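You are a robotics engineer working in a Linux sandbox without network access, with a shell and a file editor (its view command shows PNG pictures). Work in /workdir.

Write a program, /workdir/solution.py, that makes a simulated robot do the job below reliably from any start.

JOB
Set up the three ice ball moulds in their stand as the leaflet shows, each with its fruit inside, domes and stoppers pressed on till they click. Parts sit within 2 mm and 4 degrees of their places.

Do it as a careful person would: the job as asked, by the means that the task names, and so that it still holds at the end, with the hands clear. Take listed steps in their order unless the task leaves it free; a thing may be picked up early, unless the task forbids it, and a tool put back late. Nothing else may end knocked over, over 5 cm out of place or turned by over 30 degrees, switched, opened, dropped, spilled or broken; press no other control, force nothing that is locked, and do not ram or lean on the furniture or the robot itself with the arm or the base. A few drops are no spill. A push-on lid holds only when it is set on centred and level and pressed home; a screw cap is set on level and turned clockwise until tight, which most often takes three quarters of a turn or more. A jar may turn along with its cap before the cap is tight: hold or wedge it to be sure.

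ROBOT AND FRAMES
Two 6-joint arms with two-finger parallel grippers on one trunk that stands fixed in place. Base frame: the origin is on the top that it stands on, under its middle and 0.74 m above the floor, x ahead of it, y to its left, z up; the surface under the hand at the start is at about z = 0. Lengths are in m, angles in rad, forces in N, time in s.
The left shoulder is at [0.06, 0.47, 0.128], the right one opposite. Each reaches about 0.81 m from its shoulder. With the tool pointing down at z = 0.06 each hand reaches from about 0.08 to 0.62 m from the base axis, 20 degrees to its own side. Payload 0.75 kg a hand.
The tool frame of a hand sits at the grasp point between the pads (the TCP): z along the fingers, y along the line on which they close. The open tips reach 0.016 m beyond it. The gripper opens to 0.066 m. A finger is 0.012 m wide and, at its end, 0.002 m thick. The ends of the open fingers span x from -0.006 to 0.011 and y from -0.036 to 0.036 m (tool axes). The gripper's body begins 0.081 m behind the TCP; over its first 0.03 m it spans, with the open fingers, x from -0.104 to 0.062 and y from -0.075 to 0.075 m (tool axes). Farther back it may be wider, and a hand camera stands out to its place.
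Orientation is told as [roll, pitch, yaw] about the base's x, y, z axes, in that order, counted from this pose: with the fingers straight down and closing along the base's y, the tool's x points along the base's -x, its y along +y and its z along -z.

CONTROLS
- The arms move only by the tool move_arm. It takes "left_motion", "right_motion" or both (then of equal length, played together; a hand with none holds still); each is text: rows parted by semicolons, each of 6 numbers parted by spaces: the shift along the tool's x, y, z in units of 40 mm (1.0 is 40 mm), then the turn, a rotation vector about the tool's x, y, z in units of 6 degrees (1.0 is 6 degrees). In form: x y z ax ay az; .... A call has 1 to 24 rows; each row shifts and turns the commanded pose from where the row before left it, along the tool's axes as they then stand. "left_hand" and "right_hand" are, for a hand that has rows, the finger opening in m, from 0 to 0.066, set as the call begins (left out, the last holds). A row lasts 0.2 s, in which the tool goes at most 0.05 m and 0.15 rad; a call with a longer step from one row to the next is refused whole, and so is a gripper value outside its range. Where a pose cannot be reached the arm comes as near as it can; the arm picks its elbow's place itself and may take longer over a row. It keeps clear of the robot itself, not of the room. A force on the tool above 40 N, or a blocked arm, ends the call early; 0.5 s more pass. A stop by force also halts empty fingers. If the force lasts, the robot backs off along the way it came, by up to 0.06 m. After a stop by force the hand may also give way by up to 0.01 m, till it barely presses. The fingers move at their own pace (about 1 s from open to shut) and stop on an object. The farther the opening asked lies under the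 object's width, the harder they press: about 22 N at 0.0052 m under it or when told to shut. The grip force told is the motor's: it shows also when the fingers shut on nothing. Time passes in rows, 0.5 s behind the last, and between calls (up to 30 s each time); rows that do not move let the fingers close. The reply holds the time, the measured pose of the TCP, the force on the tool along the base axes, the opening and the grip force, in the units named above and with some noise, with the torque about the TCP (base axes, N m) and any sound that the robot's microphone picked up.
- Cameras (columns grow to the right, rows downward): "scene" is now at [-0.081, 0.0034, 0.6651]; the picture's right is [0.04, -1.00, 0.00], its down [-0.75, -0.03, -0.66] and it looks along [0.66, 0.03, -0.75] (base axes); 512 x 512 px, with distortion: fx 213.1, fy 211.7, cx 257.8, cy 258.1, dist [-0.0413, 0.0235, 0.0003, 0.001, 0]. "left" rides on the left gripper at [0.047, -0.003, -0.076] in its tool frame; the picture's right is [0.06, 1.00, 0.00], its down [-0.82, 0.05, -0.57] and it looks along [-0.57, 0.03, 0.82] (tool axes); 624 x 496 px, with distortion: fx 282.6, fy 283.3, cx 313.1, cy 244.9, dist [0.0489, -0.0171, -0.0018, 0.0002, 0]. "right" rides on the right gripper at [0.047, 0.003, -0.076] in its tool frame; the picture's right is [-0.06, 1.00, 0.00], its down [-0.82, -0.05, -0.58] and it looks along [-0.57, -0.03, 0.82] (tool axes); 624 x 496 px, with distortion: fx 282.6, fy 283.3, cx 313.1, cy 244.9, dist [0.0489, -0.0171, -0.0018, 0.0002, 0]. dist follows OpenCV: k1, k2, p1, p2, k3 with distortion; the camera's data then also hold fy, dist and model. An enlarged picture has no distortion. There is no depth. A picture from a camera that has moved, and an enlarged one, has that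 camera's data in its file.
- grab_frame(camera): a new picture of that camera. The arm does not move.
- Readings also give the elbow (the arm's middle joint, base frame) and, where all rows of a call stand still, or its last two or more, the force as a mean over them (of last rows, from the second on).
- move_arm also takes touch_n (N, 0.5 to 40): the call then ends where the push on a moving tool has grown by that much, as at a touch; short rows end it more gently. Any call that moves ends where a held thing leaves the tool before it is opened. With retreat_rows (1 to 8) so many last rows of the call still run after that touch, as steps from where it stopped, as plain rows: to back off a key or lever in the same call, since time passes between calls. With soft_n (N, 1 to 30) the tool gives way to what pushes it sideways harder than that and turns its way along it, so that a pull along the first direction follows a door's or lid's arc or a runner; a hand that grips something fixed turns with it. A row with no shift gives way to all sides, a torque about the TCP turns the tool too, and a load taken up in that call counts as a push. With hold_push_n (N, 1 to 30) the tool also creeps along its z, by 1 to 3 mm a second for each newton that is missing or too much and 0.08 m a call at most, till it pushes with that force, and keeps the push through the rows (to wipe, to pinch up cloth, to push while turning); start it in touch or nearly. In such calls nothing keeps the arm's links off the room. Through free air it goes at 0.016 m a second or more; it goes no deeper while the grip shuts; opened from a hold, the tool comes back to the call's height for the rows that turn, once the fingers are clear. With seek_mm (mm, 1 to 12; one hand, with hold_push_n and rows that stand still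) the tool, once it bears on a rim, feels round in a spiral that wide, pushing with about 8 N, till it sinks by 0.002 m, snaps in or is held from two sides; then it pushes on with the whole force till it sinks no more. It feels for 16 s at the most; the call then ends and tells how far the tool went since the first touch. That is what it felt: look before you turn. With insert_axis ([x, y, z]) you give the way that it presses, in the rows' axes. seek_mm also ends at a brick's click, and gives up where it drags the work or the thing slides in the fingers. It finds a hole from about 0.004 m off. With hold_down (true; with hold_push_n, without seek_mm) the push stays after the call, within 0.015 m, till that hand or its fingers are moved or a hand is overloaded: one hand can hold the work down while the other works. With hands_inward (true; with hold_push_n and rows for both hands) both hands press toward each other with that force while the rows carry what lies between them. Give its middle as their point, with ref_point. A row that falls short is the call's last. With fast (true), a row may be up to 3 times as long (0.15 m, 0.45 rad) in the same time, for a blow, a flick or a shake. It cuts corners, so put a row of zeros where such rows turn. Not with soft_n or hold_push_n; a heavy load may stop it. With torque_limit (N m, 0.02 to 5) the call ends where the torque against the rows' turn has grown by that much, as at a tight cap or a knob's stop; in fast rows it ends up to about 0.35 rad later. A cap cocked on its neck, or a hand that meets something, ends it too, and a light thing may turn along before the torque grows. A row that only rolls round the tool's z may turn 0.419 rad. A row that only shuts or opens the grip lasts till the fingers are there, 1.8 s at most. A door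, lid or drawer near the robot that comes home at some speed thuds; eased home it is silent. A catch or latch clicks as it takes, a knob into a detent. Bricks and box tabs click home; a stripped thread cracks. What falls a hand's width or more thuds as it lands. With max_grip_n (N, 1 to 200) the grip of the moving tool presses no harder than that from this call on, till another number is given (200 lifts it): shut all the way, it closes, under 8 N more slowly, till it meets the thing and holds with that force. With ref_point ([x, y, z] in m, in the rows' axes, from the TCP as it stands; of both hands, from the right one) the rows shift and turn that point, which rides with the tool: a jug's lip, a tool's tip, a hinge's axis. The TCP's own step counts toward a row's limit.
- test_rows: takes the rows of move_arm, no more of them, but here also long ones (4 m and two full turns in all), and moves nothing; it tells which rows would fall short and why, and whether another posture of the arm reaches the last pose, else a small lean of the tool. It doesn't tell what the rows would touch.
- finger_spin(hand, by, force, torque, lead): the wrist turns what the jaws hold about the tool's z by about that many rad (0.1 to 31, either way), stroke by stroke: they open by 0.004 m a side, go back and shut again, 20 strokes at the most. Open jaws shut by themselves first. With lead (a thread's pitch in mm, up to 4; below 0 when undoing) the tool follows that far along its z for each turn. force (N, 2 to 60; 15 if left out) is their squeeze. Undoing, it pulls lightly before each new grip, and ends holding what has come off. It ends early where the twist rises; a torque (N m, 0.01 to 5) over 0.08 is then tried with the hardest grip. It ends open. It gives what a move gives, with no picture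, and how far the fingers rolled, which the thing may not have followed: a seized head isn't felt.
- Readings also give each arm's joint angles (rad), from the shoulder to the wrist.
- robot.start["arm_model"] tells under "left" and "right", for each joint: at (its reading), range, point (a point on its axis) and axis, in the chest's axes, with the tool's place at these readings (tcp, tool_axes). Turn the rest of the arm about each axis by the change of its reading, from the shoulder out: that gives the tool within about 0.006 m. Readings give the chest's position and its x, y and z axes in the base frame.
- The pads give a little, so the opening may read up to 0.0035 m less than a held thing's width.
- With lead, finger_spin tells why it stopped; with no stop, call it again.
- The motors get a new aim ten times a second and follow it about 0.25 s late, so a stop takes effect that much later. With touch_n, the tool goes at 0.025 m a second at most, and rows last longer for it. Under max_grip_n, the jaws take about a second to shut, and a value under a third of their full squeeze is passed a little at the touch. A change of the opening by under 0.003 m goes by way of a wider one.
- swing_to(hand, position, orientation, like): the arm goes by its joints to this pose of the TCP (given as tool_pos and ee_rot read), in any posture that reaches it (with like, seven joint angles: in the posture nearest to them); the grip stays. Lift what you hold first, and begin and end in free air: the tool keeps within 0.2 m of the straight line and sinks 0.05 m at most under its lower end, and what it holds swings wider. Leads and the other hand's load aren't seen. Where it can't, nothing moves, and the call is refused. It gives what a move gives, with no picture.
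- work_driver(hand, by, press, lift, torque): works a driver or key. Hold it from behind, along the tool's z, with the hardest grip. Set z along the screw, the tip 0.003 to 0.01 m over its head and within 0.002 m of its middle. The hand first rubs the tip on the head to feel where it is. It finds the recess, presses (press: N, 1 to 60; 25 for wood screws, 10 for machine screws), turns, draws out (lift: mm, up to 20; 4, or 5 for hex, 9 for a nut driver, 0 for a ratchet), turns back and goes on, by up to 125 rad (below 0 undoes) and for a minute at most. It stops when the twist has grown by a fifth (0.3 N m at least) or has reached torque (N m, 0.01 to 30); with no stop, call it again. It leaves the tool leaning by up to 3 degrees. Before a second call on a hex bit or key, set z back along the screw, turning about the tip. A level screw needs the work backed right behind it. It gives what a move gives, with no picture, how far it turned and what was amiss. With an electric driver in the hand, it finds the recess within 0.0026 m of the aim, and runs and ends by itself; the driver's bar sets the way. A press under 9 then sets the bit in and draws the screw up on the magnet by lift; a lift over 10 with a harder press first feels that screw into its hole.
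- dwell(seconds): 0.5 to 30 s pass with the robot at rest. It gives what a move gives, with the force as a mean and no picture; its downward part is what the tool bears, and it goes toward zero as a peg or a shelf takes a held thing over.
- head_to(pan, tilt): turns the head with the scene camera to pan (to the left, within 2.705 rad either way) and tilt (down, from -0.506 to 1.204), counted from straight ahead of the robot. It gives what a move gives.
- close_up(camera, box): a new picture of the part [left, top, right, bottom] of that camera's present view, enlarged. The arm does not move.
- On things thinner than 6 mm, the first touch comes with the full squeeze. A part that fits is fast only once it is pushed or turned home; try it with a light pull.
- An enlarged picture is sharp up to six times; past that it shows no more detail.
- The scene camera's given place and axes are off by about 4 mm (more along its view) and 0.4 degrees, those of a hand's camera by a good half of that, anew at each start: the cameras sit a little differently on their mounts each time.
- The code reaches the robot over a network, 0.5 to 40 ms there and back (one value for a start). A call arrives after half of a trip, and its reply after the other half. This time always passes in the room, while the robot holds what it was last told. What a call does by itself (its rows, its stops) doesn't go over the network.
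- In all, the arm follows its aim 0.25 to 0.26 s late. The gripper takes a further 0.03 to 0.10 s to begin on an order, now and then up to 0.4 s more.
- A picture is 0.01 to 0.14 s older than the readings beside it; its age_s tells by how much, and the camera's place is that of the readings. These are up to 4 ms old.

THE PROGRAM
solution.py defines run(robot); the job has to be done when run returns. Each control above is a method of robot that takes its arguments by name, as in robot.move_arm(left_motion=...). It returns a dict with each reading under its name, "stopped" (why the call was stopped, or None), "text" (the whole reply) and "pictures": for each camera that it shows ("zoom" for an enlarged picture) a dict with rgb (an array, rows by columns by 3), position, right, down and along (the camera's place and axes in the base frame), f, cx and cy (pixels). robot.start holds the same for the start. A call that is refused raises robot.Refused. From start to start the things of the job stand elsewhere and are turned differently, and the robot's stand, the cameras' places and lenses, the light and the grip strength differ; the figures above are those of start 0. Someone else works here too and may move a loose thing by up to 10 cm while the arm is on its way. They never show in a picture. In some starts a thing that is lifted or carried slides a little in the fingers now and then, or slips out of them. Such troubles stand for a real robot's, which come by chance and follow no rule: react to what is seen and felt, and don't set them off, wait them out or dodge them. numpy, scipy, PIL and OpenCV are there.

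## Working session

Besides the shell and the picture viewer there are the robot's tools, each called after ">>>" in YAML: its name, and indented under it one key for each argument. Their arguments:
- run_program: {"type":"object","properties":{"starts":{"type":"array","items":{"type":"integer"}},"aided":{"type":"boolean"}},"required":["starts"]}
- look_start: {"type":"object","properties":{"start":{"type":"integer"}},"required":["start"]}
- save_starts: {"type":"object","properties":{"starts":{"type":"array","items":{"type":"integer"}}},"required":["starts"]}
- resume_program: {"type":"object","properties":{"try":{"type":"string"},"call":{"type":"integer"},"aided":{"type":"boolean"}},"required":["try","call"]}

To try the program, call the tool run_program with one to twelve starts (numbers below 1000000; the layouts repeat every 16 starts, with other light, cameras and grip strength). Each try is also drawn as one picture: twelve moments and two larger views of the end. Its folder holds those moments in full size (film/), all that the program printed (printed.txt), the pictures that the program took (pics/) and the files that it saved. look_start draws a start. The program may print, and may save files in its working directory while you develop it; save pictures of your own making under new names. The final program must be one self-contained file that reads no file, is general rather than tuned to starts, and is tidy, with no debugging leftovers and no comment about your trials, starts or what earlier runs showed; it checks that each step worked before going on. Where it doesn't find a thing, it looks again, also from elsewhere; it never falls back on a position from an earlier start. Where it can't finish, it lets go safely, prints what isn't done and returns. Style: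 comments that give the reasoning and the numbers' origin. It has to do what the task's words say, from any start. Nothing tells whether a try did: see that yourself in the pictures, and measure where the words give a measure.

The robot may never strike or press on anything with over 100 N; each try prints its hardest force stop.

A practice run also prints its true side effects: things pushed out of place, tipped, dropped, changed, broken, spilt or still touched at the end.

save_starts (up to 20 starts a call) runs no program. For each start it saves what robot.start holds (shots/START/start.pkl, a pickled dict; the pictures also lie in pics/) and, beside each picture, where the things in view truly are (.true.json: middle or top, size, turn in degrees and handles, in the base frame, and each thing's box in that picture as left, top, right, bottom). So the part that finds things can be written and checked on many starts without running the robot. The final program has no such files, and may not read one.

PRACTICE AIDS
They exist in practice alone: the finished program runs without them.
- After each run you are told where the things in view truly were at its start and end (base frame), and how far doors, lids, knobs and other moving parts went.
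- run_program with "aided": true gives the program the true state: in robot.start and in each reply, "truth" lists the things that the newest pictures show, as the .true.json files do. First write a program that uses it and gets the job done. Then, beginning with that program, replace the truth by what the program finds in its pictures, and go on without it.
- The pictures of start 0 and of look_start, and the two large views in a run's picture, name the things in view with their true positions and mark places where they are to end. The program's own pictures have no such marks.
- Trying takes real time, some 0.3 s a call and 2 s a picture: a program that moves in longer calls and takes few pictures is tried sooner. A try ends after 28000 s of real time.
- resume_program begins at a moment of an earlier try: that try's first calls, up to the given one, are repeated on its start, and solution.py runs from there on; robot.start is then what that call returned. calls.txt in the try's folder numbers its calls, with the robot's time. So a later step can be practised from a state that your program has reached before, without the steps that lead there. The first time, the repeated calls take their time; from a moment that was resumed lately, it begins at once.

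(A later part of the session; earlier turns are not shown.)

View /workdir/view/a.png

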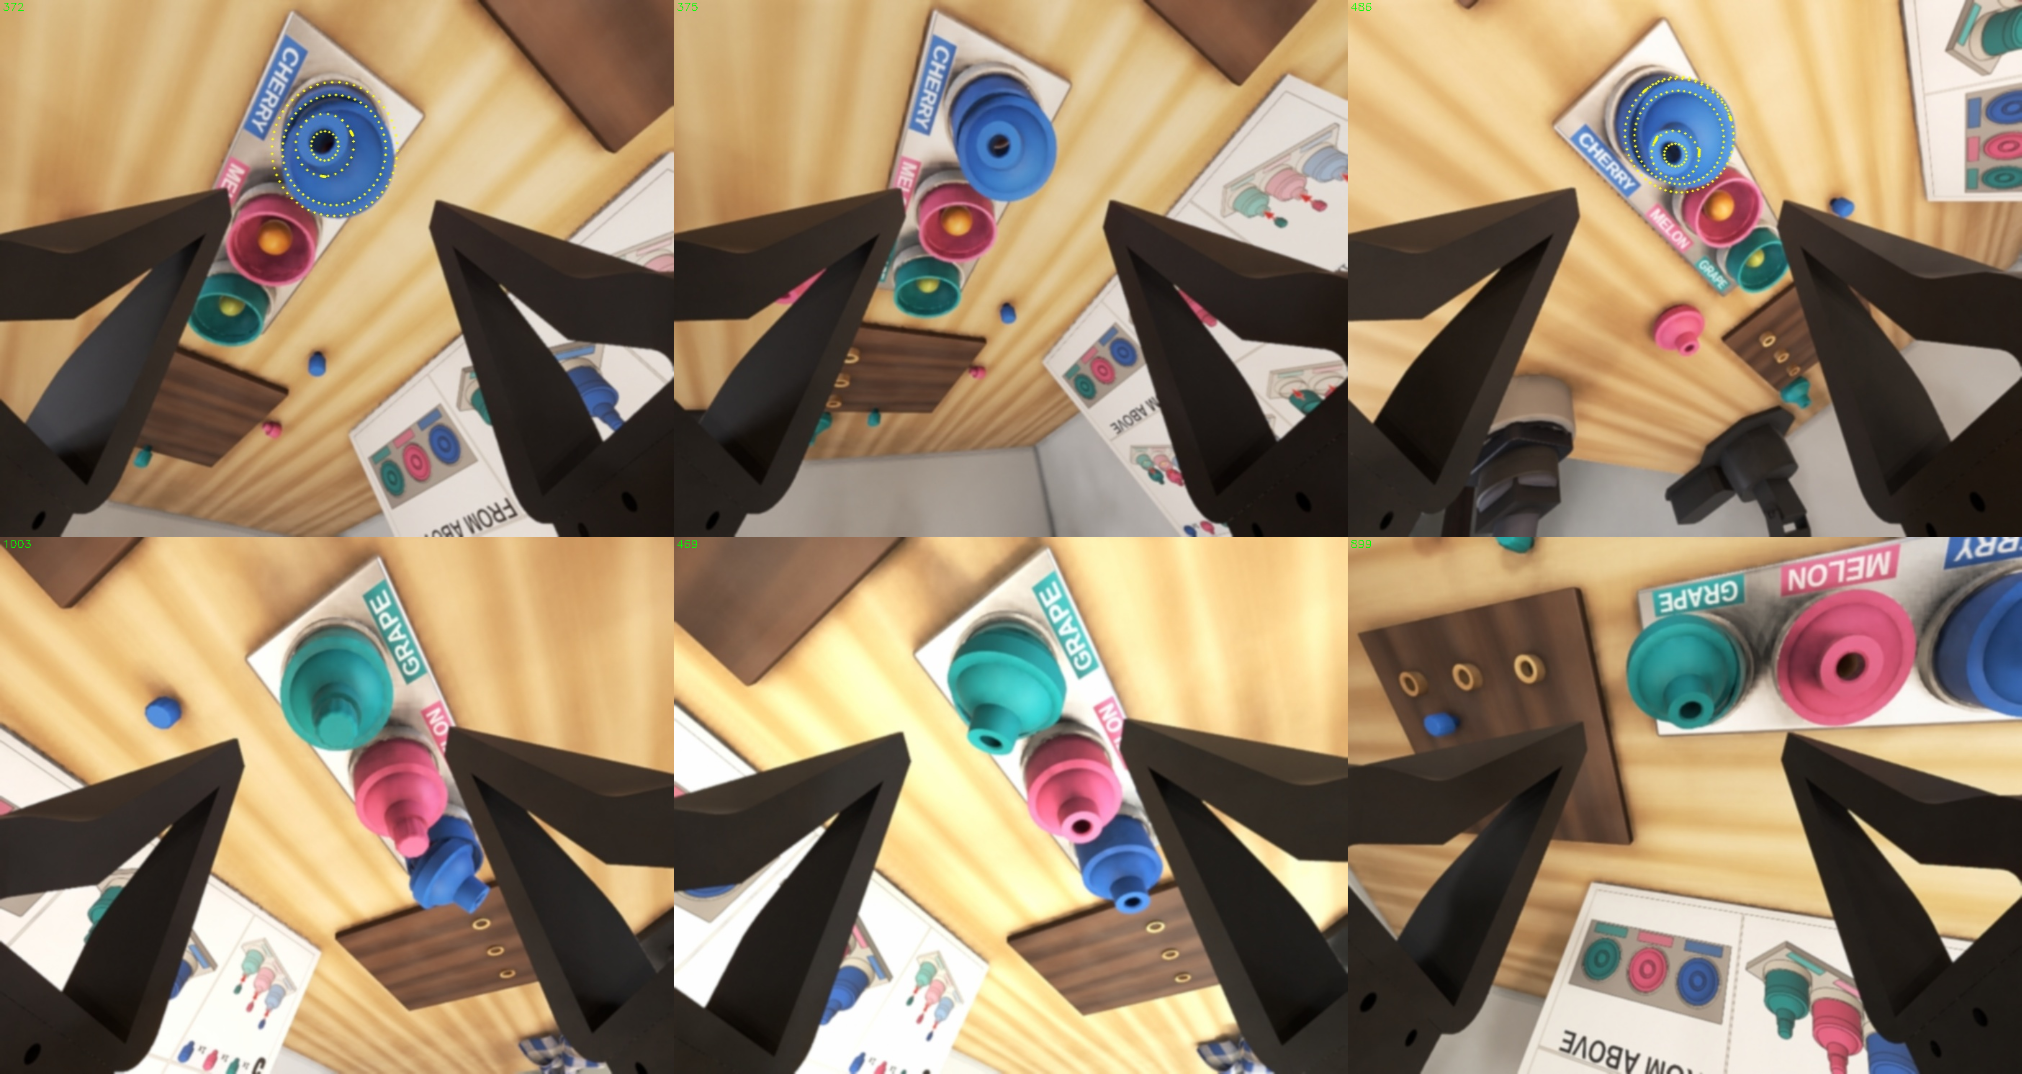

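```bash
cd /workdir; ls; ls dev dev/src; wc -l dev/src/*.py; cat dev/build.py; cat solution.py
```

```text
dev
pics
runs
shots
solution.py
start0
view
dev:
__pycache__
build.py
c1.py
cal1.pkl
cal2.pkl
cat.py
collect.py
data.py
ed.py
f1.py
f2.py
f3.py
f4.py
g1.py
g2.py
g3.py
g4.py
geo.py
h1.py
h2.py
h3.py
h4.py
h5.py
h6.py
h7.py
h8.py
h9.py
harness.py
held
held_ds.py
held_t.py
held_v.py
k1.py
kin.py
l.py
lib.py
live.py
looks_017_start0.pkl
mont.py
p1.py
p2.py
p3.py
p4.py
probe.pkl
r1.py
s1.py
s2.py
sm.py
snap
src
src_017
src_028
surv.py
x1.json
x1.py
x2.py
x3.py
x4.py
x5.py
x6.py

dev/src:
a_base.py
b_vision.py
b_vision2.py
c_arm.py
d_bench.py
e_hand.py
f_plan.py
g_job.py
    87 dev/src/a_base.py
   326 dev/src/b_vision.py
   381 dev/src/b_vision2.py
   212 dev/src/c_arm.py
   358 dev/src/d_bench.py
   133 dev/src/e_hand.py
   261 dev/src/f_plan.py
   408 dev/src/g_job.py
  2166 total
import glob,re,ast,sys
head='''"""Set up three ice ball moulds in their stand: cups, fruit, domes, stoppers.

The scene camera finds the stand and the parts by fitting their shapes to its pictures. The arms'
readings are some millimetres and degrees off, so each grasp and each insertion is lined up by the
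hand's own camera. A cup or a fruit counts as in place when it is seen there, a dome or a stopper
when it has clicked. After every step, and after any mishap, the table is looked over again.
"""
'''
text=head+''.join(open(f).read() for f in sorted(glob.glob('/workdir/dev/src/*.py')))
lines=[l for l in text.split('\n') if not l.rstrip().endswith('#DBG')]
text='\n'.join(lines)
text=re.sub(r'\n+(# -{20,})',r'\n\n\n\1',text)
ast.parse(text); assert 'dbg(' not in text and 'show(' not in text
open(sys.argv[1] if len(sys.argv)>1 else '/workdir/solution.py','w').write(text)
print(len(text.split('\n')),'lines; over 120:',sum(len(l)>120 for l in text.split('\n')))
import sys; sys.path.insert(0,'/workdir/dev')
import harness
def run(robot): harness.live(robot, fuzz=1)
```

```bash
cd /workdir/dev/src; cat a_base.py b_vision.py
```

```text
import collections
import contextlib
import copy
import itertools

import cv2
import numpy as np
from scipy.optimize import least_squares
from scipy.spatial.transform import Rotation

MM = 0.001
DEG = np.pi / 180
UP = np.array([0.0, 0.0, 1.0])
TOOL_DOWN = np.diag([-1.0, 1.0, -1.0])    # the tool's axes at roll = pitch = yaw = 0


class Trouble(Exception):
    """A step did not work; the caller looks again and retries."""


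# ---------------------------------------------------------------- poses (4 x 4, base frame)

def unit(vector):
    vector = np.asarray(vector, float)
    return vector / np.maximum(np.linalg.norm(vector, axis=-1, keepdims=True), 1e-12)


def turn(rotation_vector):
    return cv2.Rodrigues(np.asarray(rotation_vector, float))[0]


def turn_vector(rotation):
    return Rotation.from_matrix(rotation).as_rotvec()


def pose_of(position=(0, 0, 0), rotation=np.eye(3)):
    pose = np.eye(4)
    pose[:3, :3], pose[:3, 3] = rotation, position
    return pose


def inverse(pose):
    return pose_of(-pose[:3, :3].T @ pose[:3, 3], pose[:3, :3].T)


def apply(pose, points):
    return np.asarray(points) @ pose[:3, :3].T + pose[:3, 3]


def shifted(pose, shift):
    return pose_of(pose[:3, 3] + shift, pose[:3, :3])


def angle_between(a, b):
    return np.arctan2(np.linalg.norm(np.cross(a, b)), np.dot(a, b))


def turn_onto(a, b):
    """The shortest rotation that takes direction a to direction b."""
    normal = np.cross(a, b)
    if np.linalg.norm(normal) < 1e-9:
        normal = np.cross(a, [0.6, 0.8, 0.1])
    return turn(unit(normal) * angle_between(a, b))


def gap_between(a, b):
    """Distance and angle between two poses."""
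    return np.linalg.norm(a[:3, 3] - b[:3, 3]), np.linalg.norm(turn_vector(a[:3, :3].T @ b[:3, :3]))


def blend(a, b, share):
    rotation = a[:3, :3] @ turn(share * turn_vector(a[:3, :3].T @ b[:3, :3]))
    return pose_of(a[:3, 3] + share * (b[:3, 3] - a[:3, 3]), rotation)


def heading(azimuth):
    return np.array([np.cos(azimuth), np.sin(azimuth), 0.0])


def circle(count):
    """Points on the unit circle about z."""
    angles = np.arange(count) * 2 * np.pi / count
    return np.c_[np.cos(angles), np.sin(angles), np.zeros(count)]


def wrapped(angle):
    return (angle + np.pi) % (2 * np.pi) - np.pi

# ---------------------------------------------------------------- pictures

def ramp(values, low, high):
    return np.clip((values - low) / (high - low), 0, 1)


def sample(image, pixels):
    """The image's values at pixels of any shape (..., 2), interpolated."""
    flat = pixels.reshape(-1, pixels.shape[-2], 2).astype(np.float32)
    values = cv2.remap(image, flat[..., 0], flat[..., 1], cv2.INTER_LINEAR, borderMode=cv2.BORDER_REPLICATE)
    return values.reshape(pixels.shape[:-1] + image.shape[2:])


def camera_pose(picture):
    axes = np.column_stack([picture["right"], picture["down"], picture["along"]])
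    return pose_of(picture["position"], Rotation.from_matrix(axes).as_matrix())


class Lens:
    """A pinhole camera at a pose (x right, y down, z along the view)."""

    def __init__(self, picture, pose):
        self.pose, self.focal = pose, picture["f"]
        self.centre = np.array([picture["cx"], picture["cy"]])
        self.size = np.array(np.shape(picture["rgb"])[1::-1])

    @property
    def eye(self):
        return self.pose[:3, 3]

    def project(self, points):
        local = (np.asarray(points) - self.eye) @ self.pose[:3, :3]
        return local[..., :2] / np.maximum(local[..., 2:], 0.005) * self.focal + self.centre

    def rays(self, pixels):
        flat = (np.asarray(pixels, float) - self.centre) / self.focal
        return unit(np.concatenate([flat, np.ones_like(flat[..., :1])], axis=-1)) @ self.pose[:3, :3].T

    def on_level(self, pixels, height):
        rays = self.rays(pixels)
        return self.eye + rays * (height - self.eye[2]) / np.minimum(rays[..., 2:], -0.05)

    def scale(self, point):
        """Pixels per metre at a point."""
        return self.focal / max((point - self.eye) @ self.pose[:3, 2], 0.02)

    def box_around(self, points):
        pixels = self.project(points)
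        corners = np.clip([pixels.min(axis=0), pixels.max(axis=0)], 0, self.size)
        return [int(value) for value in corners.ravel()]


class View(Lens):
    """An enlarged picture (these have no distortion), with what is derived from it."""

    def __init__(self, picture, pose):
        super().__init__(picture, pose)
        self.rgb = cv2.GaussianBlur(np.asarray(picture["rgb"], np.float32), (0, 0), 0.8)
        self.hidden = self.blank()        # pixels that show the fingers or the thing they hold
        self.hidden[:2] = self.hidden[-2:] = self.hidden[:, :2] = self.hidden[:, -2:] = 1
        self.cues = {}

    def in_frame(self, frame):
        """The same picture, for things whose poses are told in that frame."""
        view = copy.copy(self)
        view.pose = inverse(frame) @ self.pose
        return view

    def blank(self):
        return np.zeros(self.rgb.shape[:2], np.uint8)

    def cover(self, hulls, grow=0):
        """The mask of convex bodies, each given by points in the base frame."""
        mask = self.blank()
        for points in hulls:
            pixels = np.clip(self.project(points), -4000, 4000)
            cv2.fillConvexPoly(mask, cv2.convexHull(np.round(pixels * 8).astype(np.int32)), 1, shift=3)
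        return cv2.dilate(mask, np.ones((2 * grow + 1,) * 2)) if grow else mask

    def cue(self, name):
        """An image that is higher, by about 1, on things of that sort than around them."""
        if name not in self.cues:
            self.cues[name] = self.make_cue(name).astype(np.float32)
        return self.cues[name]

    def make_cue(self, name):
        # Ratios of the channels hardly change with shade and exposure. Wood has a redness of
        # about 0.25 and a yellowness of 0.35; pink 0.7 and -0.3; blue -0.45 for both; teal -0.9 and 0.
        red, green, blue = np.moveaxis(np.log(self.rgb + 12), 2, 0)
        redness, yellowness = red - green, green - blue
        if name == "blue":
            return ramp(-redness - 2 * yellowness, -0.2, 0.6) * ramp(redness, 0.4, 0.15)
        if name == "pink":
            return ramp(redness - 1.5 * yellowness, 0.05, 0.5) * ramp(redness, -0.05, 0.12)
        if name == "teal":
            return ramp(-redness, -0.05, 0.45)
        if name == "red":
            return ramp(redness, 0.4, 0.9)
        if name == "yellow":
            return 4 * yellowness
        if name == "grey":
            return 4 * (blue - red)
        return {"bright": 6, "dark": -2}[name] * np.log(self.rgb.mean(axis=2) + 12)

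    def patches(self, colour, reach):
        """The mask of what has a silicone part's colour (pink takes in the cherry too)."""
        if colour == "pink":
            return (self.cue("pink") > 0.6).astype(np.uint8)
        hue, saturation, value = np.moveaxis(cv2.cvtColor(self.rgb, cv2.COLOR_RGB2HSV), 2, 0)
        low, high = (199, 255) if colour == "blue" else (135, 199)
        sure = ((hue >= low) & (hue < high) & (saturation * value > 0.22 * (value + 30))).astype(np.uint8)
        # A wall seen at a glancing angle mirrors the wood and turns greyish.
        near = cv2.distanceTransform(1 - sure, cv2.DIST_L2, 3) < reach
        return sure | (near & (self.cue(colour) > 0.3) & (saturation < 0.35))


# ---------------------------------------------------------------- shapes

class Edges:
    """Points on a body's visible edges, in its frame, with a step `across` each edge.

    The cue, if any, falls in that direction. Edges that are not `bold` have close neighbours, and
    are looked for only when the pose is nearly right.
    """

    def __init__(self, points, tangents, across=None, cue=None, bold=False, text=0):
        self.points, self.tangents, self.across = points, tangents, across
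        self.cue, self.bold, self.text = cue, bold, text

    def only(self, keep):
        across = None if self.across is None else self.across[keep]
        return Edges(self.points[keep], self.tangents[keep], across, self.cue, self.bold, self.text)

    def moved(self, pose):
        across = None if self.across is None else self.across @ pose[:3, :3].T
        return Edges(apply(pose, self.points), self.tangents @ pose[:3, :3].T, across,
                     self.cue, self.bold, self.text)


class Solid:
    """A body of revolution about z, from its profile: (radius, height) in mm, foot first.

    `creases` names the corners of the profile that show as lines. A flat face catches more light
    than the wall beside it: 1 means that it gets darker outward there, -1 inward, 0 either way.
    """

    GRID = 0.1 * MM

    def __init__(self, profile, creases):
        self.profile = np.array(profile, float) * MM
        self.radius, self.height = self.profile.max(axis=0)
        self.middle = UP * self.height / 2
        rings = [r * circle(32) + z * UP for r, z in self.profile]
        self.hulls = [np.vstack(pair) for pair, rise in zip(zip(rings, rings[1:]), np.diff(self.profile[:, 1]))
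                      if rise > 0]
        spokes = [circle(int(np.clip(self.profile[k, 0] / (0.45 * MM), 20, 56))) for k in creases]
        self.crease_points = np.vstack([self.profile[k, 0] * out + self.profile[k, 1] * UP
                                        for k, out in zip(creases, spokes)])
        self.crease_tangents = np.cross(UP, np.vstack(spokes))
        self.crease_shade = np.vstack([sense * out for sense, out in zip(creases.values(), spokes)])
        # The cross-section, a little shrunk, tells whether a line of sight passes through the body.
        half = np.zeros((600, 400), np.uint8)
        cv2.fillPoly(half, [np.round(self.profile / self.GRID).astype(np.int32)], 1)
        self.section = cv2.erode(np.hstack([half[:, :0:-1], half]), np.ones((5, 5)), borderValue=0)[:, 399:]

    def blocks(self, points, directions, distances):
        """Whether the lines from the points along the directions meet the body."""
        along = points[:, None] + directions[:, None] * distances[None, :, None]
        row = np.clip(along[..., 2] / self.GRID, 0, 599).astype(int)
        column = np.clip(np.hypot(along[..., 0], along[..., 1]) / self.GRID, 0, 399).astype(int)
        return self.section[row, column].any(axis=1)

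    def grazed(self, eye):
        """Points where the view grazes the smooth flanks, and the tangents there."""
        points, tangents = [np.zeros((0, 3))], [np.zeros((0, 3))]
        distance, azimuth = np.hypot(eye[0], eye[1]), np.arctan2(eye[1], eye[0])
        for foot, run in zip(self.profile, np.diff(self.profile, axis=0)):
            length = np.linalg.norm(run)
            if run[1] <= 0 or length < 2.5 * MM:
                continue
            cosine = (run[1] * foot[0] - run[0] * (foot[1] - eye[2])) / (run[1] * distance + 1e-12)
            if abs(cosine) < 1:
                count = int(length / (1.5 * MM))
                spots = foot + run * (np.arange(count)[:, None] + 0.5) / count
                for out in (heading(azimuth + np.arccos(cosine)), heading(azimuth - np.arccos(cosine))):
                    points.append(spots[:, :1] * out + spots[:, 1:] * UP)
                    tangents.append(np.tile(unit(run[0] * out + run[1] * UP), (count, 1)))
        return np.vstack(points), np.vstack(tangents)

    def edges(self, eye, cue):
        """The outline, with the cue falling across it, and the edges within it, as seen from eye."""
        points, tangents = self.grazed(eye)
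        shade = np.vstack([np.zeros_like(points), self.crease_shade])
        points, tangents = np.vstack([points, self.crease_points]), np.vstack([tangents, self.crease_tangents])
        size = 2.3 * max(self.radius, self.height / 2)
        seen = ~self.blocks(points, unit(eye - points), np.linspace(0.4 * MM, size, 70))
        points, tangents, shade = points[seen], tangents[seen], shade[seen]
        sight = unit(points - eye)
        across = unit(np.cross(sight, tangents))
        depths = np.linspace(-size, size, 121)
        ahead, behind = (self.blocks(points + sign * 0.9 * MM * across, sight, depths) for sign in (1, -1))
        across[ahead] *= -1
        return [Edges(points, tangents, across, cue, bold=True).only(ahead != behind),
                Edges(points, tangents, shade, "bright", bold=True).only(ahead & behind & shade.any(axis=1)),
                Edges(points, tangents).only(ahead & behind & ~shade.any(axis=1))]

    def placed(self, pose):
        return [apply(pose, hull) for hull in self.hulls]


class Ball:
    """A fruit; like a Solid, its frame sits at its foot."""

    def __init__(self, diameter):
        self.radius, self.height = diameter * MM / 2, diameter * MM
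        self.middle = UP * self.radius
        self.shell = np.vstack([np.cos(rise) * circle(20) + np.sin(rise) * UP
                                for rise in np.linspace(-1.4, 1.4, 11)]) * self.radius + self.middle

    def edges(self, eye, cue):
        frame = turn_onto(UP, eye - self.middle)
        out, sine = circle(40) @ frame.T, self.radius / np.linalg.norm(eye - self.middle)
        points = self.middle + self.radius * (out * np.sqrt(max(0, 1 - sine ** 2)) + frame[:, 2] * sine)
        return [Edges(points, np.cross(frame[:, 2], out), out, cue, bold=True)]

    def placed(self, pose):
        return [apply(pose, self.shell)]


# The parts' sizes were measured in close pictures of them.
CUP = Solid([(0, 0), (27, 0), (28.5, 1.5), (28.5, 36), (26.6, 36), (25, 34.4), (25, 28), (24, 28),
             (22.2, 18.8), (17, 11), (9.2, 5.8), (0, 4)], creases={1: 1, 2: 0, 3: 1, 4: -1})
DOME = Solid([(0, 26), (17, 17), (22.8, 0), (24.3, 1.5), (24.3, 7), (28.5, 7), (28.5, 16), (23.5, 16),
              (21.4, 20.2), (18.7, 23.5), (15.2, 26.1), (11, 28), (11, 41), (6.2, 41), (5.2, 40),
              (5.2, 27), (0, 27)], creases={2: -1, 3: 0, 5: 1, 6: 1, 7: -1, 12: 1, 14: -1})
STOPPER = Solid([(0, 0), (3.9, 0), (4.9, 1), (4.9, 8.8), (8.8, 8.8), (8.8, 20.8), (7.6, 23), (0, 23)],
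                creases={1: 1, 2: 0, 4: 1, 5: 0, 6: 1})


# ---------------------------------------------------------------- fitting shapes to pictures

def locate_edges(view, pose, edges, reach):
    """Search up to `reach` pixels across each edge point for the picture's edge.

    Returns the points in sight, their normals in the picture, the pixels found, and how
    convincing each is, from 0 to 1.
    """
    placed = edges.moved(pose)
    pixels = view.project(placed.points)
    inside = ((pixels > 0) & (pixels < view.size - 1)).all(axis=1)
    inside[inside] = view.hidden[pixels[inside, 1].astype(int), pixels[inside, 0].astype(int)] == 0
    if not inside.any():
        return np.zeros((0, 3)), np.zeros((0, 2)), np.zeros((0, 2)), np.zeros(0)
    placed, pixels = placed.only(inside), pixels[inside]
    along = unit(view.project(placed.points + 0.1 * MM * placed.tangents) - pixels)
    normals = along[:, ::-1] * [1, -1]
    steps = np.arange(-reach - 3, reach + 4.0)
    if edges.cue:
        outward = view.project(placed.points + 0.1 * MM * placed.across) - pixels
        normals *= np.where((outward * normals).sum(axis=1) < 0, -1, 1)[:, None]
    lines = pixels[:, None] + normals[:, None] * steps[:, None]
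    colours = (sample(view.rgb, lines + along[:, None]) + sample(view.rgb, lines - along[:, None])) / 2
    slopes = np.linalg.norm(colours[:, 2:] - colours[:, :-2], axis=2)
    strength = slopes[:, 2:-2] / (colours[:, 3:-3].mean(axis=2) + 60)
    strength = strength / (strength + 0.08)
    strength *= (slopes[:, 2:-2] >= slopes[:, 1:-3]) & (slopes[:, 2:-2] >= slopes[:, 3:-1])
    if edges.cue:
        cue = view.cue(edges.cue)
        if edges.text:                    # fill in the letters, which would pass for a label's edge
            letter = int(np.clip(edges.text * view.scale(placed.points[0]), 1, 15)) * 2 + 1
            cue = cv2.morphologyEx(cue, cv2.MORPH_CLOSE, np.ones((letter, letter)))
        levels = sample(cue, lines)
        strength *= np.clip(2 * (levels[:, :-6] - levels[:, 6:]), 0.3 if reach < 4 else 0, 1)
    strength *= sample(view.hidden, lines[:, 3:-3]) == 0
    rows = np.arange(len(pixels))
    best = np.argmax(strength * np.exp(-0.6 * (steps[3:-3] / reach) ** 2), axis=1)
    before, peak, after = (slopes[rows, best + k] for k in (1, 2, 3))
    offsets = steps[best + 3] + np.clip(0.5 * (after - before) / np.maximum(2 * peak - before - after, 1e-6), -1, 1)
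    return edges.points[inside], normals, pixels + normals * offsets[:, None], ramp(strength[rows, best], 0.15, 0.6)


def refine(view, pose, edges_of, pivot, spread, reaches, prior=None):
    """Move a body until its edges lie on the picture's.

    edges_of(eye) gives the edges seen from a point of the body's frame. `spread` holds the
    deviations to be expected from the prior pose: of the pivot's place along the base axes, and
    of the turn about them. Returns the pose and the information (inverse covariance) on it.
    """
    prior = pose if prior is None else prior
    stiffness = 1 / np.square(spread)
    information = np.diag(stiffness)
    for reach in reaches:
        groups = [edges for edges in edges_of(apply(inverse(pose), view.eye)) if edges.bold or reach <= 6]
        points, normals, found, trust = map(np.concatenate, zip(*(
            locate_edges(view, pose, edges, reach) for edges in groups)))
        for narrow in (1.0, 0.6, 0.4):
            world, centre = apply(pose, points), apply(pose, pivot)
            local = (world - view.eye) @ view.pose[:3, :3]
            misses = ((found - view.project(world)) * normals).sum(axis=1)
            pull = np.c_[normals, -(normals * local[:, :2]).sum(axis=1) / local[:, 2]]
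            pull = (pull * view.focal / local[:, 2:]) @ view.pose[:3, :3].T
            slopes = np.c_[pull, np.cross(world - centre, pull)]
            # Neighbouring points err alike, so each counts as if it were a pixel or two off.
            weights = trust / (1 + (misses / (narrow * reach * 0.7)) ** 2) ** 2 / max(1.0, reach / 4) ** 2
            drift = np.r_[centre - apply(prior, pivot), turn_vector(pose[:3, :3] @ prior[:3, :3].T)]
            information = slopes.T @ (slopes * weights[:, None]) + np.diag(stiffness)
            step = np.linalg.solve(information, slopes.T @ (weights * misses) - stiffness * drift)
            rotation = turn(step[3:]) @ pose[:3, :3]
            pose = pose_of(centre + step[:3] - rotation @ pivot, rotation)
    return pose, information


def support(view, pose, edges, within=1.0):
    """For each edge point in sight, how well the picture bears it out, from 0 to 1."""
    points, normals, found, trust = locate_edges(view, pose, edges, 3)
    misses = ((found - view.project(apply(pose, points))) * normals).sum(axis=1)
    return trust * np.exp(-0.5 * (misses / within) ** 2)


def narrowing(reach):
    """Search widths from `reach` pixels down to 2."""
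    widths = [int(np.clip(reach, 3, 40))]
    while widths[-1] > 3:
        widths.append(max(3, int(widths[-1] * 0.62)))
    return widths + [2, 2]
```

```bash
cd /workdir/dev/src; cat b_vision2.py
```

```text
# ---------------------------------------------------------------- the stand

# The leaflet: from the robot's left, blue takes the cherry, pink the melon ball, teal the grape.
COLOURS = ("blue", "pink", "teal")
# The stand's frame lies on the table under its middle, with x pointing away from the labels.
SOCKETS = {colour: np.array([5, y, 10]) * MM for colour, y in zip(COLOURS, (76, 0, -76))}
PLATE_HALF, PLATE_TOP = np.array([46.5, 115.5]) * MM, 10 * MM
RING = Solid([(28.9, 0), (32.45, 0), (32.45, 14), (29.9, 14), (28.9, 13), (28.9, 0)], creases={2: 1, 4: -1})
Body = collections.namedtuple("Body", "solid colour pose")         # its pose is in the stand's frame
RINGS = [Body(RING, None, pose_of(socket)) for socket in SOCKETS.values()]
LABEL_HALF = np.array([7, 28]) * MM


def label_middle(colour):
    return np.array([-37 * MM, SOCKETS[colour][1], 10.4 * MM])


def rectangle(middle, half):
    return middle + np.array([[1, 1, 0], [-1, 1, 0], [-1, -1, 0], [1, -1, 0]]) * [half[0], half[1], 0]


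def polygon_edges(corners, spacing, **kind):
    """The edges of a level polygon whose corners run anticlockwise."""
    points, tangents = [], []
    for start, end in zip(corners, np.roll(corners, -1, axis=0)):
        count = int(np.linalg.norm(end - start) / spacing)
        points.append(start + (end - start) * np.linspace(0, 1, count + 2)[1:-1, None])
        tangents.append(np.tile(unit(end - start), (count, 1)))
    points, tangents = np.vstack(points), np.vstack(tangents)
    return Edges(points, tangents, np.cross(tangents, UP), **kind)


def unblocked(points, eye, bodies):
    """Which of the points no body hides from the eye."""
    clear = np.ones(len(points), bool)
    for body in bodies:
        local = apply(inverse(body.pose), points)
        near = clear & (np.hypot(local[:, 0], local[:, 1]) < 0.09)
        sight = unit(apply(inverse(body.pose), eye) - local[near])
        clear[near] = ~body.solid.blocks(local[near], sight, np.arange(0, 0.1, 1.5 * MM))
    return clear


def stand_edges(eye, mounted):
    """The edges of the stand, and of the bodies mounted in it."""
    groups = [(None, polygon_edges(rectangle(label_middle(colour), LABEL_HALF), 2.2 * MM,
                                   cue=colour, bold=True, text=1.6 * MM)) for colour in COLOURS]
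    plate = polygon_edges(rectangle(np.zeros(3), PLATE_HALF), 9 * MM, cue="grey")
    # The plate is bevelled: its outline is the upper bevel on the far sides, the lower on the near.
    turned_away = ((eye - plate.points) * plate.across).sum(axis=1) < 0
    plate.points[:, 2] = np.where(turned_away, 8.7 * MM, 2.2 * MM)
    groups.append((None, plate))
    out = circle(40)
    for ring in RINGS:
        # A ring's top is brighter than its walls and the shade at their feet.
        outer, inner = (apply(ring.pose, (r * out + z * UP) * MM) for r, z in ((32.55, 14), (29, 12.5)))
        wall_in_sight = (unit(inner - eye) * out).sum(axis=1) > 0.12
        groups += [(ring, Edges(outer, np.cross(UP, out), out, "bright")),
                   (ring, Edges(inner, np.cross(UP, out), -out, "bright").only(wall_in_sight))]
    for body in mounted:
        groups += [(body, edges.moved(body.pose)) for edges in body.solid.edges(apply(inverse(body.pose), eye), body.colour)]
    return [edges.only(unblocked(edges.points, eye, [body for body in RINGS + mounted if body is not owner]))
            for owner, edges in groups]


def fit_stand(view, guess, mounted, spread, reach):
    """The stand's pose near a guess, the information on it, and how well the picture bears it out."""
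    groups = stand_edges(apply(inverse(guess), view.eye), mounted)
    pivot = label_middle("pink")
    widths = narrowing(reach * view.scale(guess[:3, 3]))
    rough, _ = refine(view, guess, lambda eye: groups, pivot, spread, [width for width in widths if width > 4])
    groups = stand_edges(apply(inverse(rough), view.eye), mounted)
    fits = []
    # The labels lie on one line, which leaves the turn about it to the finer edges: try several.
    for rock in np.array([0, -1, 1]) * min(spread[4], 3 * DEG):
        start = rough @ pose_of(pivot, turn([0, rock, 0])) @ pose_of(-pivot)
        pose, information = refine(view, start, lambda eye: groups, pivot, spread, (5, 4, 3, 2, 2), guess)
        borne = np.concatenate([support(view, pose, edges) for edges in groups])
        fits.append((pose, information, borne.sum() / (len(borne) + 30)))
    return max(fits, key=lambda fit: fit[2])


def fit_stand_widely(view, guess, mounted):
    """The stand's pose, and the fit's quality, where the camera may be some degrees and centimetres off."""
    fits = []
    for shift in np.vstack([np.zeros(3), 0.018 * circle(6), 0.036 * circle(10)]):
        pose, _, _ = fit_stand(view, shifted(guess, shift), mounted, [0.012] * 3 + [0.06] * 3, 0.018)
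        pose, _, quality = fit_stand(view, pose, mounted, [0.006] * 3 + [0.03] * 3, 0.005)
        fits.append((pose, quality))
        if quality > 0.55:
            break
    return max(fits, key=lambda fit: fit[1])


# ---------------------------------------------------------------- the fingers

# One finger in the tool frame, with y counted outward from its pad: the corners of the tip, and
# the lines that run back from them (measured in the hand cameras' pictures).
TIP_FRONT, TIP_BACK = np.array([8.0, 0.3, 16]) * MM, np.array([-1.75, 0, 16]) * MM
BACK_LINE, OUTER_LINE = np.array([-20.45, 5.7, -56]) * MM, np.array([5.8, 15, -31]) * MM
TIPS = np.array([3, 0, 16]) * MM                     # the point between the fingertips


def both_fingers(points, opening):
    points = np.asarray(points) + [0, opening / 2, 0]
    return points, points * [1, -1, 1]


def finger_hulls(opening):
    return both_fingers([TIP_FRONT, TIP_BACK, TIP_BACK + 1.3 * BACK_LINE, TIP_FRONT + 1.3 * OUTER_LINE,
                         np.array([14, 60, -45]) * MM, np.array([-20, 60, -55]) * MM], opening)


def finger_edges(opening):
    lines = [(np.array([7.5, 0, 16]) * MM, np.array([-9.25, 0, 0]) * MM, [0, -1, 0], np.linspace(0.2, 0.8, 8)),
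             (TIP_BACK, BACK_LINE, [0, -1, 0], np.linspace(0.05, 0.9, 25)),
             (np.array([8.3, 0.6, 16]) * MM, OUTER_LINE, [1, 0, 1], np.linspace(0.05, 0.9, 25))]
    points = np.vstack([start + run * shares[:, None] for start, run, _, shares in lines])
    tangents = np.vstack([np.tile(unit(run), (len(shares), 1)) for _, run, _, shares in lines])
    across = np.vstack([np.tile(unit(out), (len(shares), 1)) for _, _, out, shares in lines])
    return Edges(np.vstack(both_fingers(points, opening)), np.vstack(both_fingers(tangents, 0)),
                 np.vstack(both_fingers(across, 0)), "dark", bold=True)


# ---------------------------------------------------------------- loose parts

FRUITS = {"blue": ("cherry", 22), "pink": ("melon ball", 24), "teal": ("grape", 20)}       # diameters, mm
SHAPES = {"cup": CUP, "dome": DOME, "stopper": STOPPER}
BOARD_TOP = 11 * MM


def axes_at(tilt, count):
    return [np.sin(tilt * DEG) * out + np.cos(tilt * DEG) * UP for out in circle(count)]


# How a part may come to rest: standing, leaning on a board's edge, on its side, or on its head.
LEANING = axes_at(13, 6) + axes_at(24, 10)
RESTING_AXES = {"cup": [UP] + LEANING + axes_at(90, 10) + [-UP],
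                "dome": [UP] + LEANING + axes_at(85, 8) + axes_at(125, 8) + [-UP],
                "stopper": [UP] + axes_at(90, 18) + [-UP]}
# The areas that their outlines can have, seen from any side (square metres).
AREAS = {"cup": (1500e-6, 5200e-6), "dome": (1100e-6, 4200e-6), "stopper": (130e-6, 620e-6)}


class Part:
    """One of the twelve things to be set up."""

    def __init__(self, kind, colour):
        self.kind, self.colour = kind, colour
        if kind == "fruit":
            self.name, self.shape = FRUITS[colour][0], Ball(FRUITS[colour][1])
            self.cue = "red" if self.name == "cherry" else "yellow"
        else:
            self.name, self.shape, self.cue = f"{colour} {kind}", SHAPES[kind], colour
        self.pose = None                  # where it lies, if that is known
        self.lost_at = None               # where it last left sight or the hand
        self.missed_at = []               # where a hand's camera has looked for it in vain
        self.grasps = []                  # the tool's poses in the tries so far
        self.grip = None                  # how it is to be taken, or is held
        self.clicked = False              # whether it has snapped home
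        self.doubted = False              # whether it has had to be checked again once in place

    @property
    def middle(self):
        return apply(self.pose, self.shape.middle)

    def edges(self, eye):
        return self.shape.edges(eye, self.cue)

    def borne_out(self, view, pose):
        """Support of the outline, and of the edges within it."""
        outline, *inner = [support(view, pose, edges) for edges in self.edges(apply(inverse(pose), view.eye))]
        return outline, np.concatenate(inner + [np.zeros(0)])


def lowest(shape, pose):
    return min(hull[:, 2].min() for hull in shape.placed(pose))


def centroid(mask):
    moments = cv2.moments(mask, True)
    return np.array([moments["m10"], moments["m01"]]) / max(moments["m00"], 1)


def overlap(a, b):
    return np.count_nonzero(a & b) / max(np.count_nonzero(a | b), 1)


def blobs(view, mask):
    """Each connected patch of the mask, holes filled."""
    mask = cv2.morphologyEx(mask & ~view.hidden, cv2.MORPH_OPEN, np.ones((3, 3)))
    for contour in cv2.findContours(mask, cv2.RETR_EXTERNAL, cv2.CHAIN_APPROX_SIMPLE)[0]:
        if cv2.contourArea(contour) > 40:
            yield cv2.drawContours(view.blank(), [contour], 0, 1, -1) & ~view.hidden


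def lumps(blob, size):
    """The thickest parts of a blob, each cut to that radius: parts of one colour may touch in the view."""
    depth = cv2.distanceTransform(blob, cv2.DIST_L2, 5)
    for _ in range(3):
        _, deepest, _, centre = cv2.minMaxLoc(depth)
        if deepest > 0.4 * size:
            yield blob & cv2.circle(np.zeros_like(blob), centre, int(size), 1, -1)
            cv2.circle(depth, centre, int(max(size, 1.3 * deepest)), 0, -1)


def true_area(view, blob, height):
    """The blob's area square to the line of sight, if it is at that height."""
    pixel = centroid(blob)
    return np.count_nonzero(blob) * (view.rays(pixel) @ view.pose[:3, 2]) / view.scale(view.on_level(pixel, height)) ** 2


def is_cherry(view, blob):
    """A cherry is a deeper red than the pink silicone, without its bluish tinge."""
    core = cv2.erode(blob, np.ones((3, 3)))
    red, green, blue = np.median(np.log(view.rgb[(core if core.any() else blob) > 0] + 12), axis=0)
    return (red - green) + 2 * (green - blue) > 0.8


def judge_part(view, blob, part, pose, floor):
    """About 1.3 where the part in this pose explains the blob well, under 1 where it does not."""
    outline, inner = part.borne_out(view, pose)
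    unlikely = (0.1 * (pose[2, 2] < 0.7 and part.kind != "stopper")          # knocked over
                + 15 * max(0, abs(lowest(part.shape, pose) - floor) - 0.012))      # sunk in or afloat
    return (overlap(view.cover(part.shape.placed(pose)) & ~view.hidden, blob) - unlikely
            + 0.3 * outline.sum() / (len(outline) + 1) + 0.5 * (inner - 0.3).sum() / (len(outline) + 20))


def fit_part(view, blob, part, floor, depth_spread):
    """The pose, resting at about the floor's height, in which the part explains the blob best, as (score, pose)."""
    shape, middle, starts = part.shape, centroid(blob), []
    for axis in RESTING_AXES[part.kind]:
        pose = pose_of(rotation=turn_onto(UP, axis))
        pose = shifted(pose, UP * (floor - lowest(shape, pose)))
        centre = apply(pose, shape.middle)
        pose = shifted(pose, view.on_level(middle, centre[2]) - centre)
        seen_at = centroid(view.cover(shape.placed(pose)) & ~view.hidden)
        pose = shifted(pose, view.on_level(middle, centre[2]) - view.on_level(seen_at, centre[2]))
        starts.append((overlap(view.cover(shape.placed(pose)) & ~view.hidden, blob) + 0.1 * (axis[2] > 0.7), pose))
    starts.sort(key=lambda start: -start[0])
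    size = shape.radius * view.scale(starts[0][1][:3, 3])
    # First each pose is only shifted, which cannot go far astray; the best may then turn too.
    fits = []
    for _, pose in [start for start in starts if start[0] > starts[0][0] - 0.2][:20]:
        groups = part.edges(apply(inverse(pose), view.eye))
        pose, _ = refine(view, pose, lambda eye: groups, shape.middle, [0.015, 0.015, depth_spread] + [0.2 * DEG] * 3,
                         narrowing(0.15 * size + 3)[:-2])
        fits.append((judge_part(view, blob, part, pose, floor), pose))
    for _, pose in sorted(fits, key=lambda fit: -fit[0])[:4]:
        # A stopper can stand only straight.
        tilt = 3 * DEG if abs(pose[2, 2]) > 0.9 and part.kind == "stopper" else 12 * DEG
        pose, _ = refine(view, pose, part.edges, shape.middle, [0.015, 0.015, depth_spread, tilt, tilt, 15 * DEG],
                         [int(0.1 * size) + 4] + narrowing(0.1 * size + 3))
        fits.append((judge_part(view, blob, part, pose, floor), pose))
    return max(fits, key=lambda fit: fit[0])


def fit_fruit(view, pixel, part, floor, depth_spread):
    """The fruit fitted near a pixel, as (score, pose); the score is low where it is not this fruit."""
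    ball = part.shape
    pose = pose_of(view.on_level(pixel, ball.radius + floor) - ball.middle)
    size = ball.radius * view.scale(pose[:3, 3])
    pose, _ = refine(view, pose, part.edges, ball.middle, [0.01, 0.01, depth_spread] + [DEG] * 3,
                     narrowing(0.4 * size + 2))
    return judge_fruit(view, pose, part), pose


def judge_fruit(view, pose, part, by_hue=True):
    """From 0 to 1, how well the picture shows the fruit there. In a cup, its hue takes on the cup's."""
    disc = view.cover(part.shape.placed(pose))
    rim = max(3, int(0.2 * part.shape.radius * view.scale(pose[:3, 3])))
    inside = cv2.erode(disc, np.ones((rim, rim))) & ~view.hidden
    around = cv2.dilate(disc, np.ones((3 * rim, 3 * rim))) & ~cv2.dilate(disc, np.ones((rim, rim))) & ~view.hidden
    if np.count_nonzero(inside) < 20 or np.count_nonzero(around) < 10:
        return 0.0
    cue = view.cue(part.cue)
    # Its brighter half may be glare, but the cue must be high all over the rest, which rules out
    # the boards' hollow rings and the wood's grain.
    glare = view.rgb[inside > 0, 1] > np.median(view.rgb[inside > 0, 1])
    filled = ramp(np.percentile(cue[inside > 0][~glare], 20) - np.median(cue[around > 0]), 0.1, 0.6)
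    redness = np.percentile(np.log((view.rgb[inside > 0, 0] + 12) / (view.rgb[inside > 0, 1] + 12)), 85)
    hue_fits = {"cherry": ramp(redness, 0.7, 1.0) * is_cherry(view, inside), "melon ball": ramp(redness, 0.0, 0.2),
                "grape": ramp(redness, 0.3, 0.1)}[part.name] if by_hue else 1
    outline = part.borne_out(view, pose)[0]
    return float(filled * hue_fits * outline.sum() / max(len(outline), 20))


def fruit_spots(view, part, size):
    """Pixels where the fruit's cue stands out in a spot of about that radius, best first."""
    cue = view.cue(part.cue)
    spot = cv2.GaussianBlur(cue, (0, 0), 0.45 * size) - cv2.GaussianBlur(cue, (0, 0), 1.2 * size)
    peaks = (spot >= cv2.dilate(spot, np.ones((int(size) * 2 + 1,) * 2))) & (spot > 0.15) & (view.hidden == 0)
    rows, columns = np.nonzero(peaks)
    return np.c_[columns, rows][np.argsort(-spot[rows, columns])]


def sightings(view, part, floors_at, depth_spread, focus):
    """All convincing fits of the part, as (score, part, pose).

    floors_at(place) gives the heights at which it may rest there, none where it isn't looked for.
    `focus` is a point at about its distance.
    """
    fits = []
    if part.kind == "fruit":
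        spots = fruit_spots(view, part, part.shape.radius * view.scale(focus))
        spots = [(spot, floors_at(view.on_level(spot, 15 * MM))) for spot in spots]
        for spot, floors in [(spot, floors) for spot, floors in spots if floors][:8]:
            fits.append(fit_fruit(view, spot, part, floors[0], depth_spread))
        return [(score, part, pose) for score, pose in fits if score > 0.3]
    least, most = AREAS[part.kind]
    size = 1.05 * np.hypot(part.shape.radius, part.shape.height / 2)

    def fitted(blob):
        return [fit_part(view, blob, part, floor, depth_spread) for floor in floors_at(view.on_level(centroid(blob), 20 * MM))
                if least < true_area(view, blob, floor + 15 * MM) < most]

    for blob in blobs(view, view.patches(part.colour, 0.008 * view.scale(focus))):
        area = true_area(view, blob, 20 * MM)
        if not (part.colour == "pink" and area < 700e-6 and is_cherry(view, blob)):
            whole = fitted(blob)
            fits += whole
            if max((score for score, _ in whole), default=0) < 1.15 and 1.5 * least < area < 2.5 * most:
                for lump in lumps(blob, size * view.scale(view.on_level(centroid(blob), 20 * MM))):
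                    fits += [(score - 0.05, pose) for score, pose in fitted(lump)]
    return [(score, part, pose) for score, pose in fits if score > 0.9]


def hole_depth(view, dome_pose):
    """How much darker a dome's hole is than its neck's top: 0 where it is stopped, 0.5 and more if open."""
    hole, top = (np.median(sample(view.rgb.max(axis=2), view.project(apply(dome_pose, r * circle(24) + DOME.height * UP))))
                 for r in (2.5 * MM, 8.5 * MM))
    return 1 - hole / (top + 1)


def fit_on_seat(view, part, seat, mounted):
    """The pose of a part that sits in its seat or lies askew on it, or None; all in the stand's frame."""
    if part.kind == "fruit":
        pose, _ = refine(view, seat, part.edges, part.shape.middle, [0.004, 0.004, 0.002] + [DEG] * 3, narrowing(14))
        dbg('   fruit', judge_fruit(view, pose, part, by_hue=False))  #DBG
        return pose if judge_fruit(view, pose, part, by_hue=False) > 0.2 else None
    alike = [body for body in mounted if body.colour == part.colour]
    if part.kind == "stopper":
        # It hardly shows against its dome, but it covers the hole. Unpressed, it stands a little proud.
        dbg('   hole', hole_depth(view, alike[-1].pose))  #DBG
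        return shifted(seat, 3.5 * MM * UP) if hole_depth(view, alike[-1].pose) < 0.35 else None
    backdrop = view.cover([hull for body in alike for hull in body.solid.placed(body.pose)])
    backdrop = cv2.erode(backdrop, np.ones((3, 3)))
    coloured = view.patches(part.colour, 0.008 * view.scale(seat[:3, 3]))

    def edges_at(pose):
        """Against a mould of its own colour, its outline shows only by light and shade."""
        eye = apply(inverse(pose), view.eye)
        outline, *inner = [edges.only(unblocked(apply(pose, edges.points), view.eye, RINGS)) for edges in part.edges(eye)]
        merges = sample(backdrop, view.project(apply(pose, outline.points))) > 0
        return [outline.only(~merges), Edges(outline.points, outline.tangents).only(merges)] + inner

    def score(pose):
        outline, *rest = [support(view, pose, edges, 1.5) for edges in edges_at(pose)]
        rest, body = np.concatenate(rest), view.cover(part.shape.placed(pose))
        inside = cv2.erode(body, np.ones((5, 5))) & ~view.hidden
        stray = 1 - np.count_nonzero(inside & coloured) / max(np.count_nonzero(inside), 1)
        whole = ramp(stray, 0.45, 0.25) if part.kind == "cup" else ramp(hole_depth(view, pose), 0.2, 0.4) * ramp(stray, 0.2, 0.08)
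        return whole * (0.6 * outline.sum() / (len(outline) + 5) + 0.4 * rest.sum() / (len(rest) + 5))

    reaches, fits = narrowing(4 * MM * view.scale(seat[:3, 3])), []
    # Askew, it has one edge up on the rim, or stands on the rim some way off.
    cocked = [shifted(seat, 7 * MM * UP) @ pose_of(rotation=turn_onto(UP, axis)) for axis in axes_at(16, 8)]
    aside = [shifted(seat, ring * 7 * MM * out + 5 * MM * UP) for ring in (1, 2, 3) for out in circle(6 * ring)]
    for start in [seat] + cocked + aside:
        groups = edges_at(start)
        pose, _ = refine(view, start, lambda eye: groups, part.shape.middle, [0.004] * 3 + [6 * DEG] * 3, reaches[:-2])
        groups = edges_at(pose)
        pose, _ = refine(view, pose, lambda eye: groups, part.shape.middle, [0.004] * 3 + [6 * DEG] * 3, (4, 3, 2))
        fits.append((score(pose), pose))
        if fits[0][0] > 0.6 and np.less(gap_between(fits[0][1], seat), (3 * MM, 4 * DEG)).all():
            break
    quality, pose = max(fits, key=lambda fit: fit[0])
    dbg('   on seat', fits[0][0], quality)  #DBG
    return pose if quality > 0.4 else None
```

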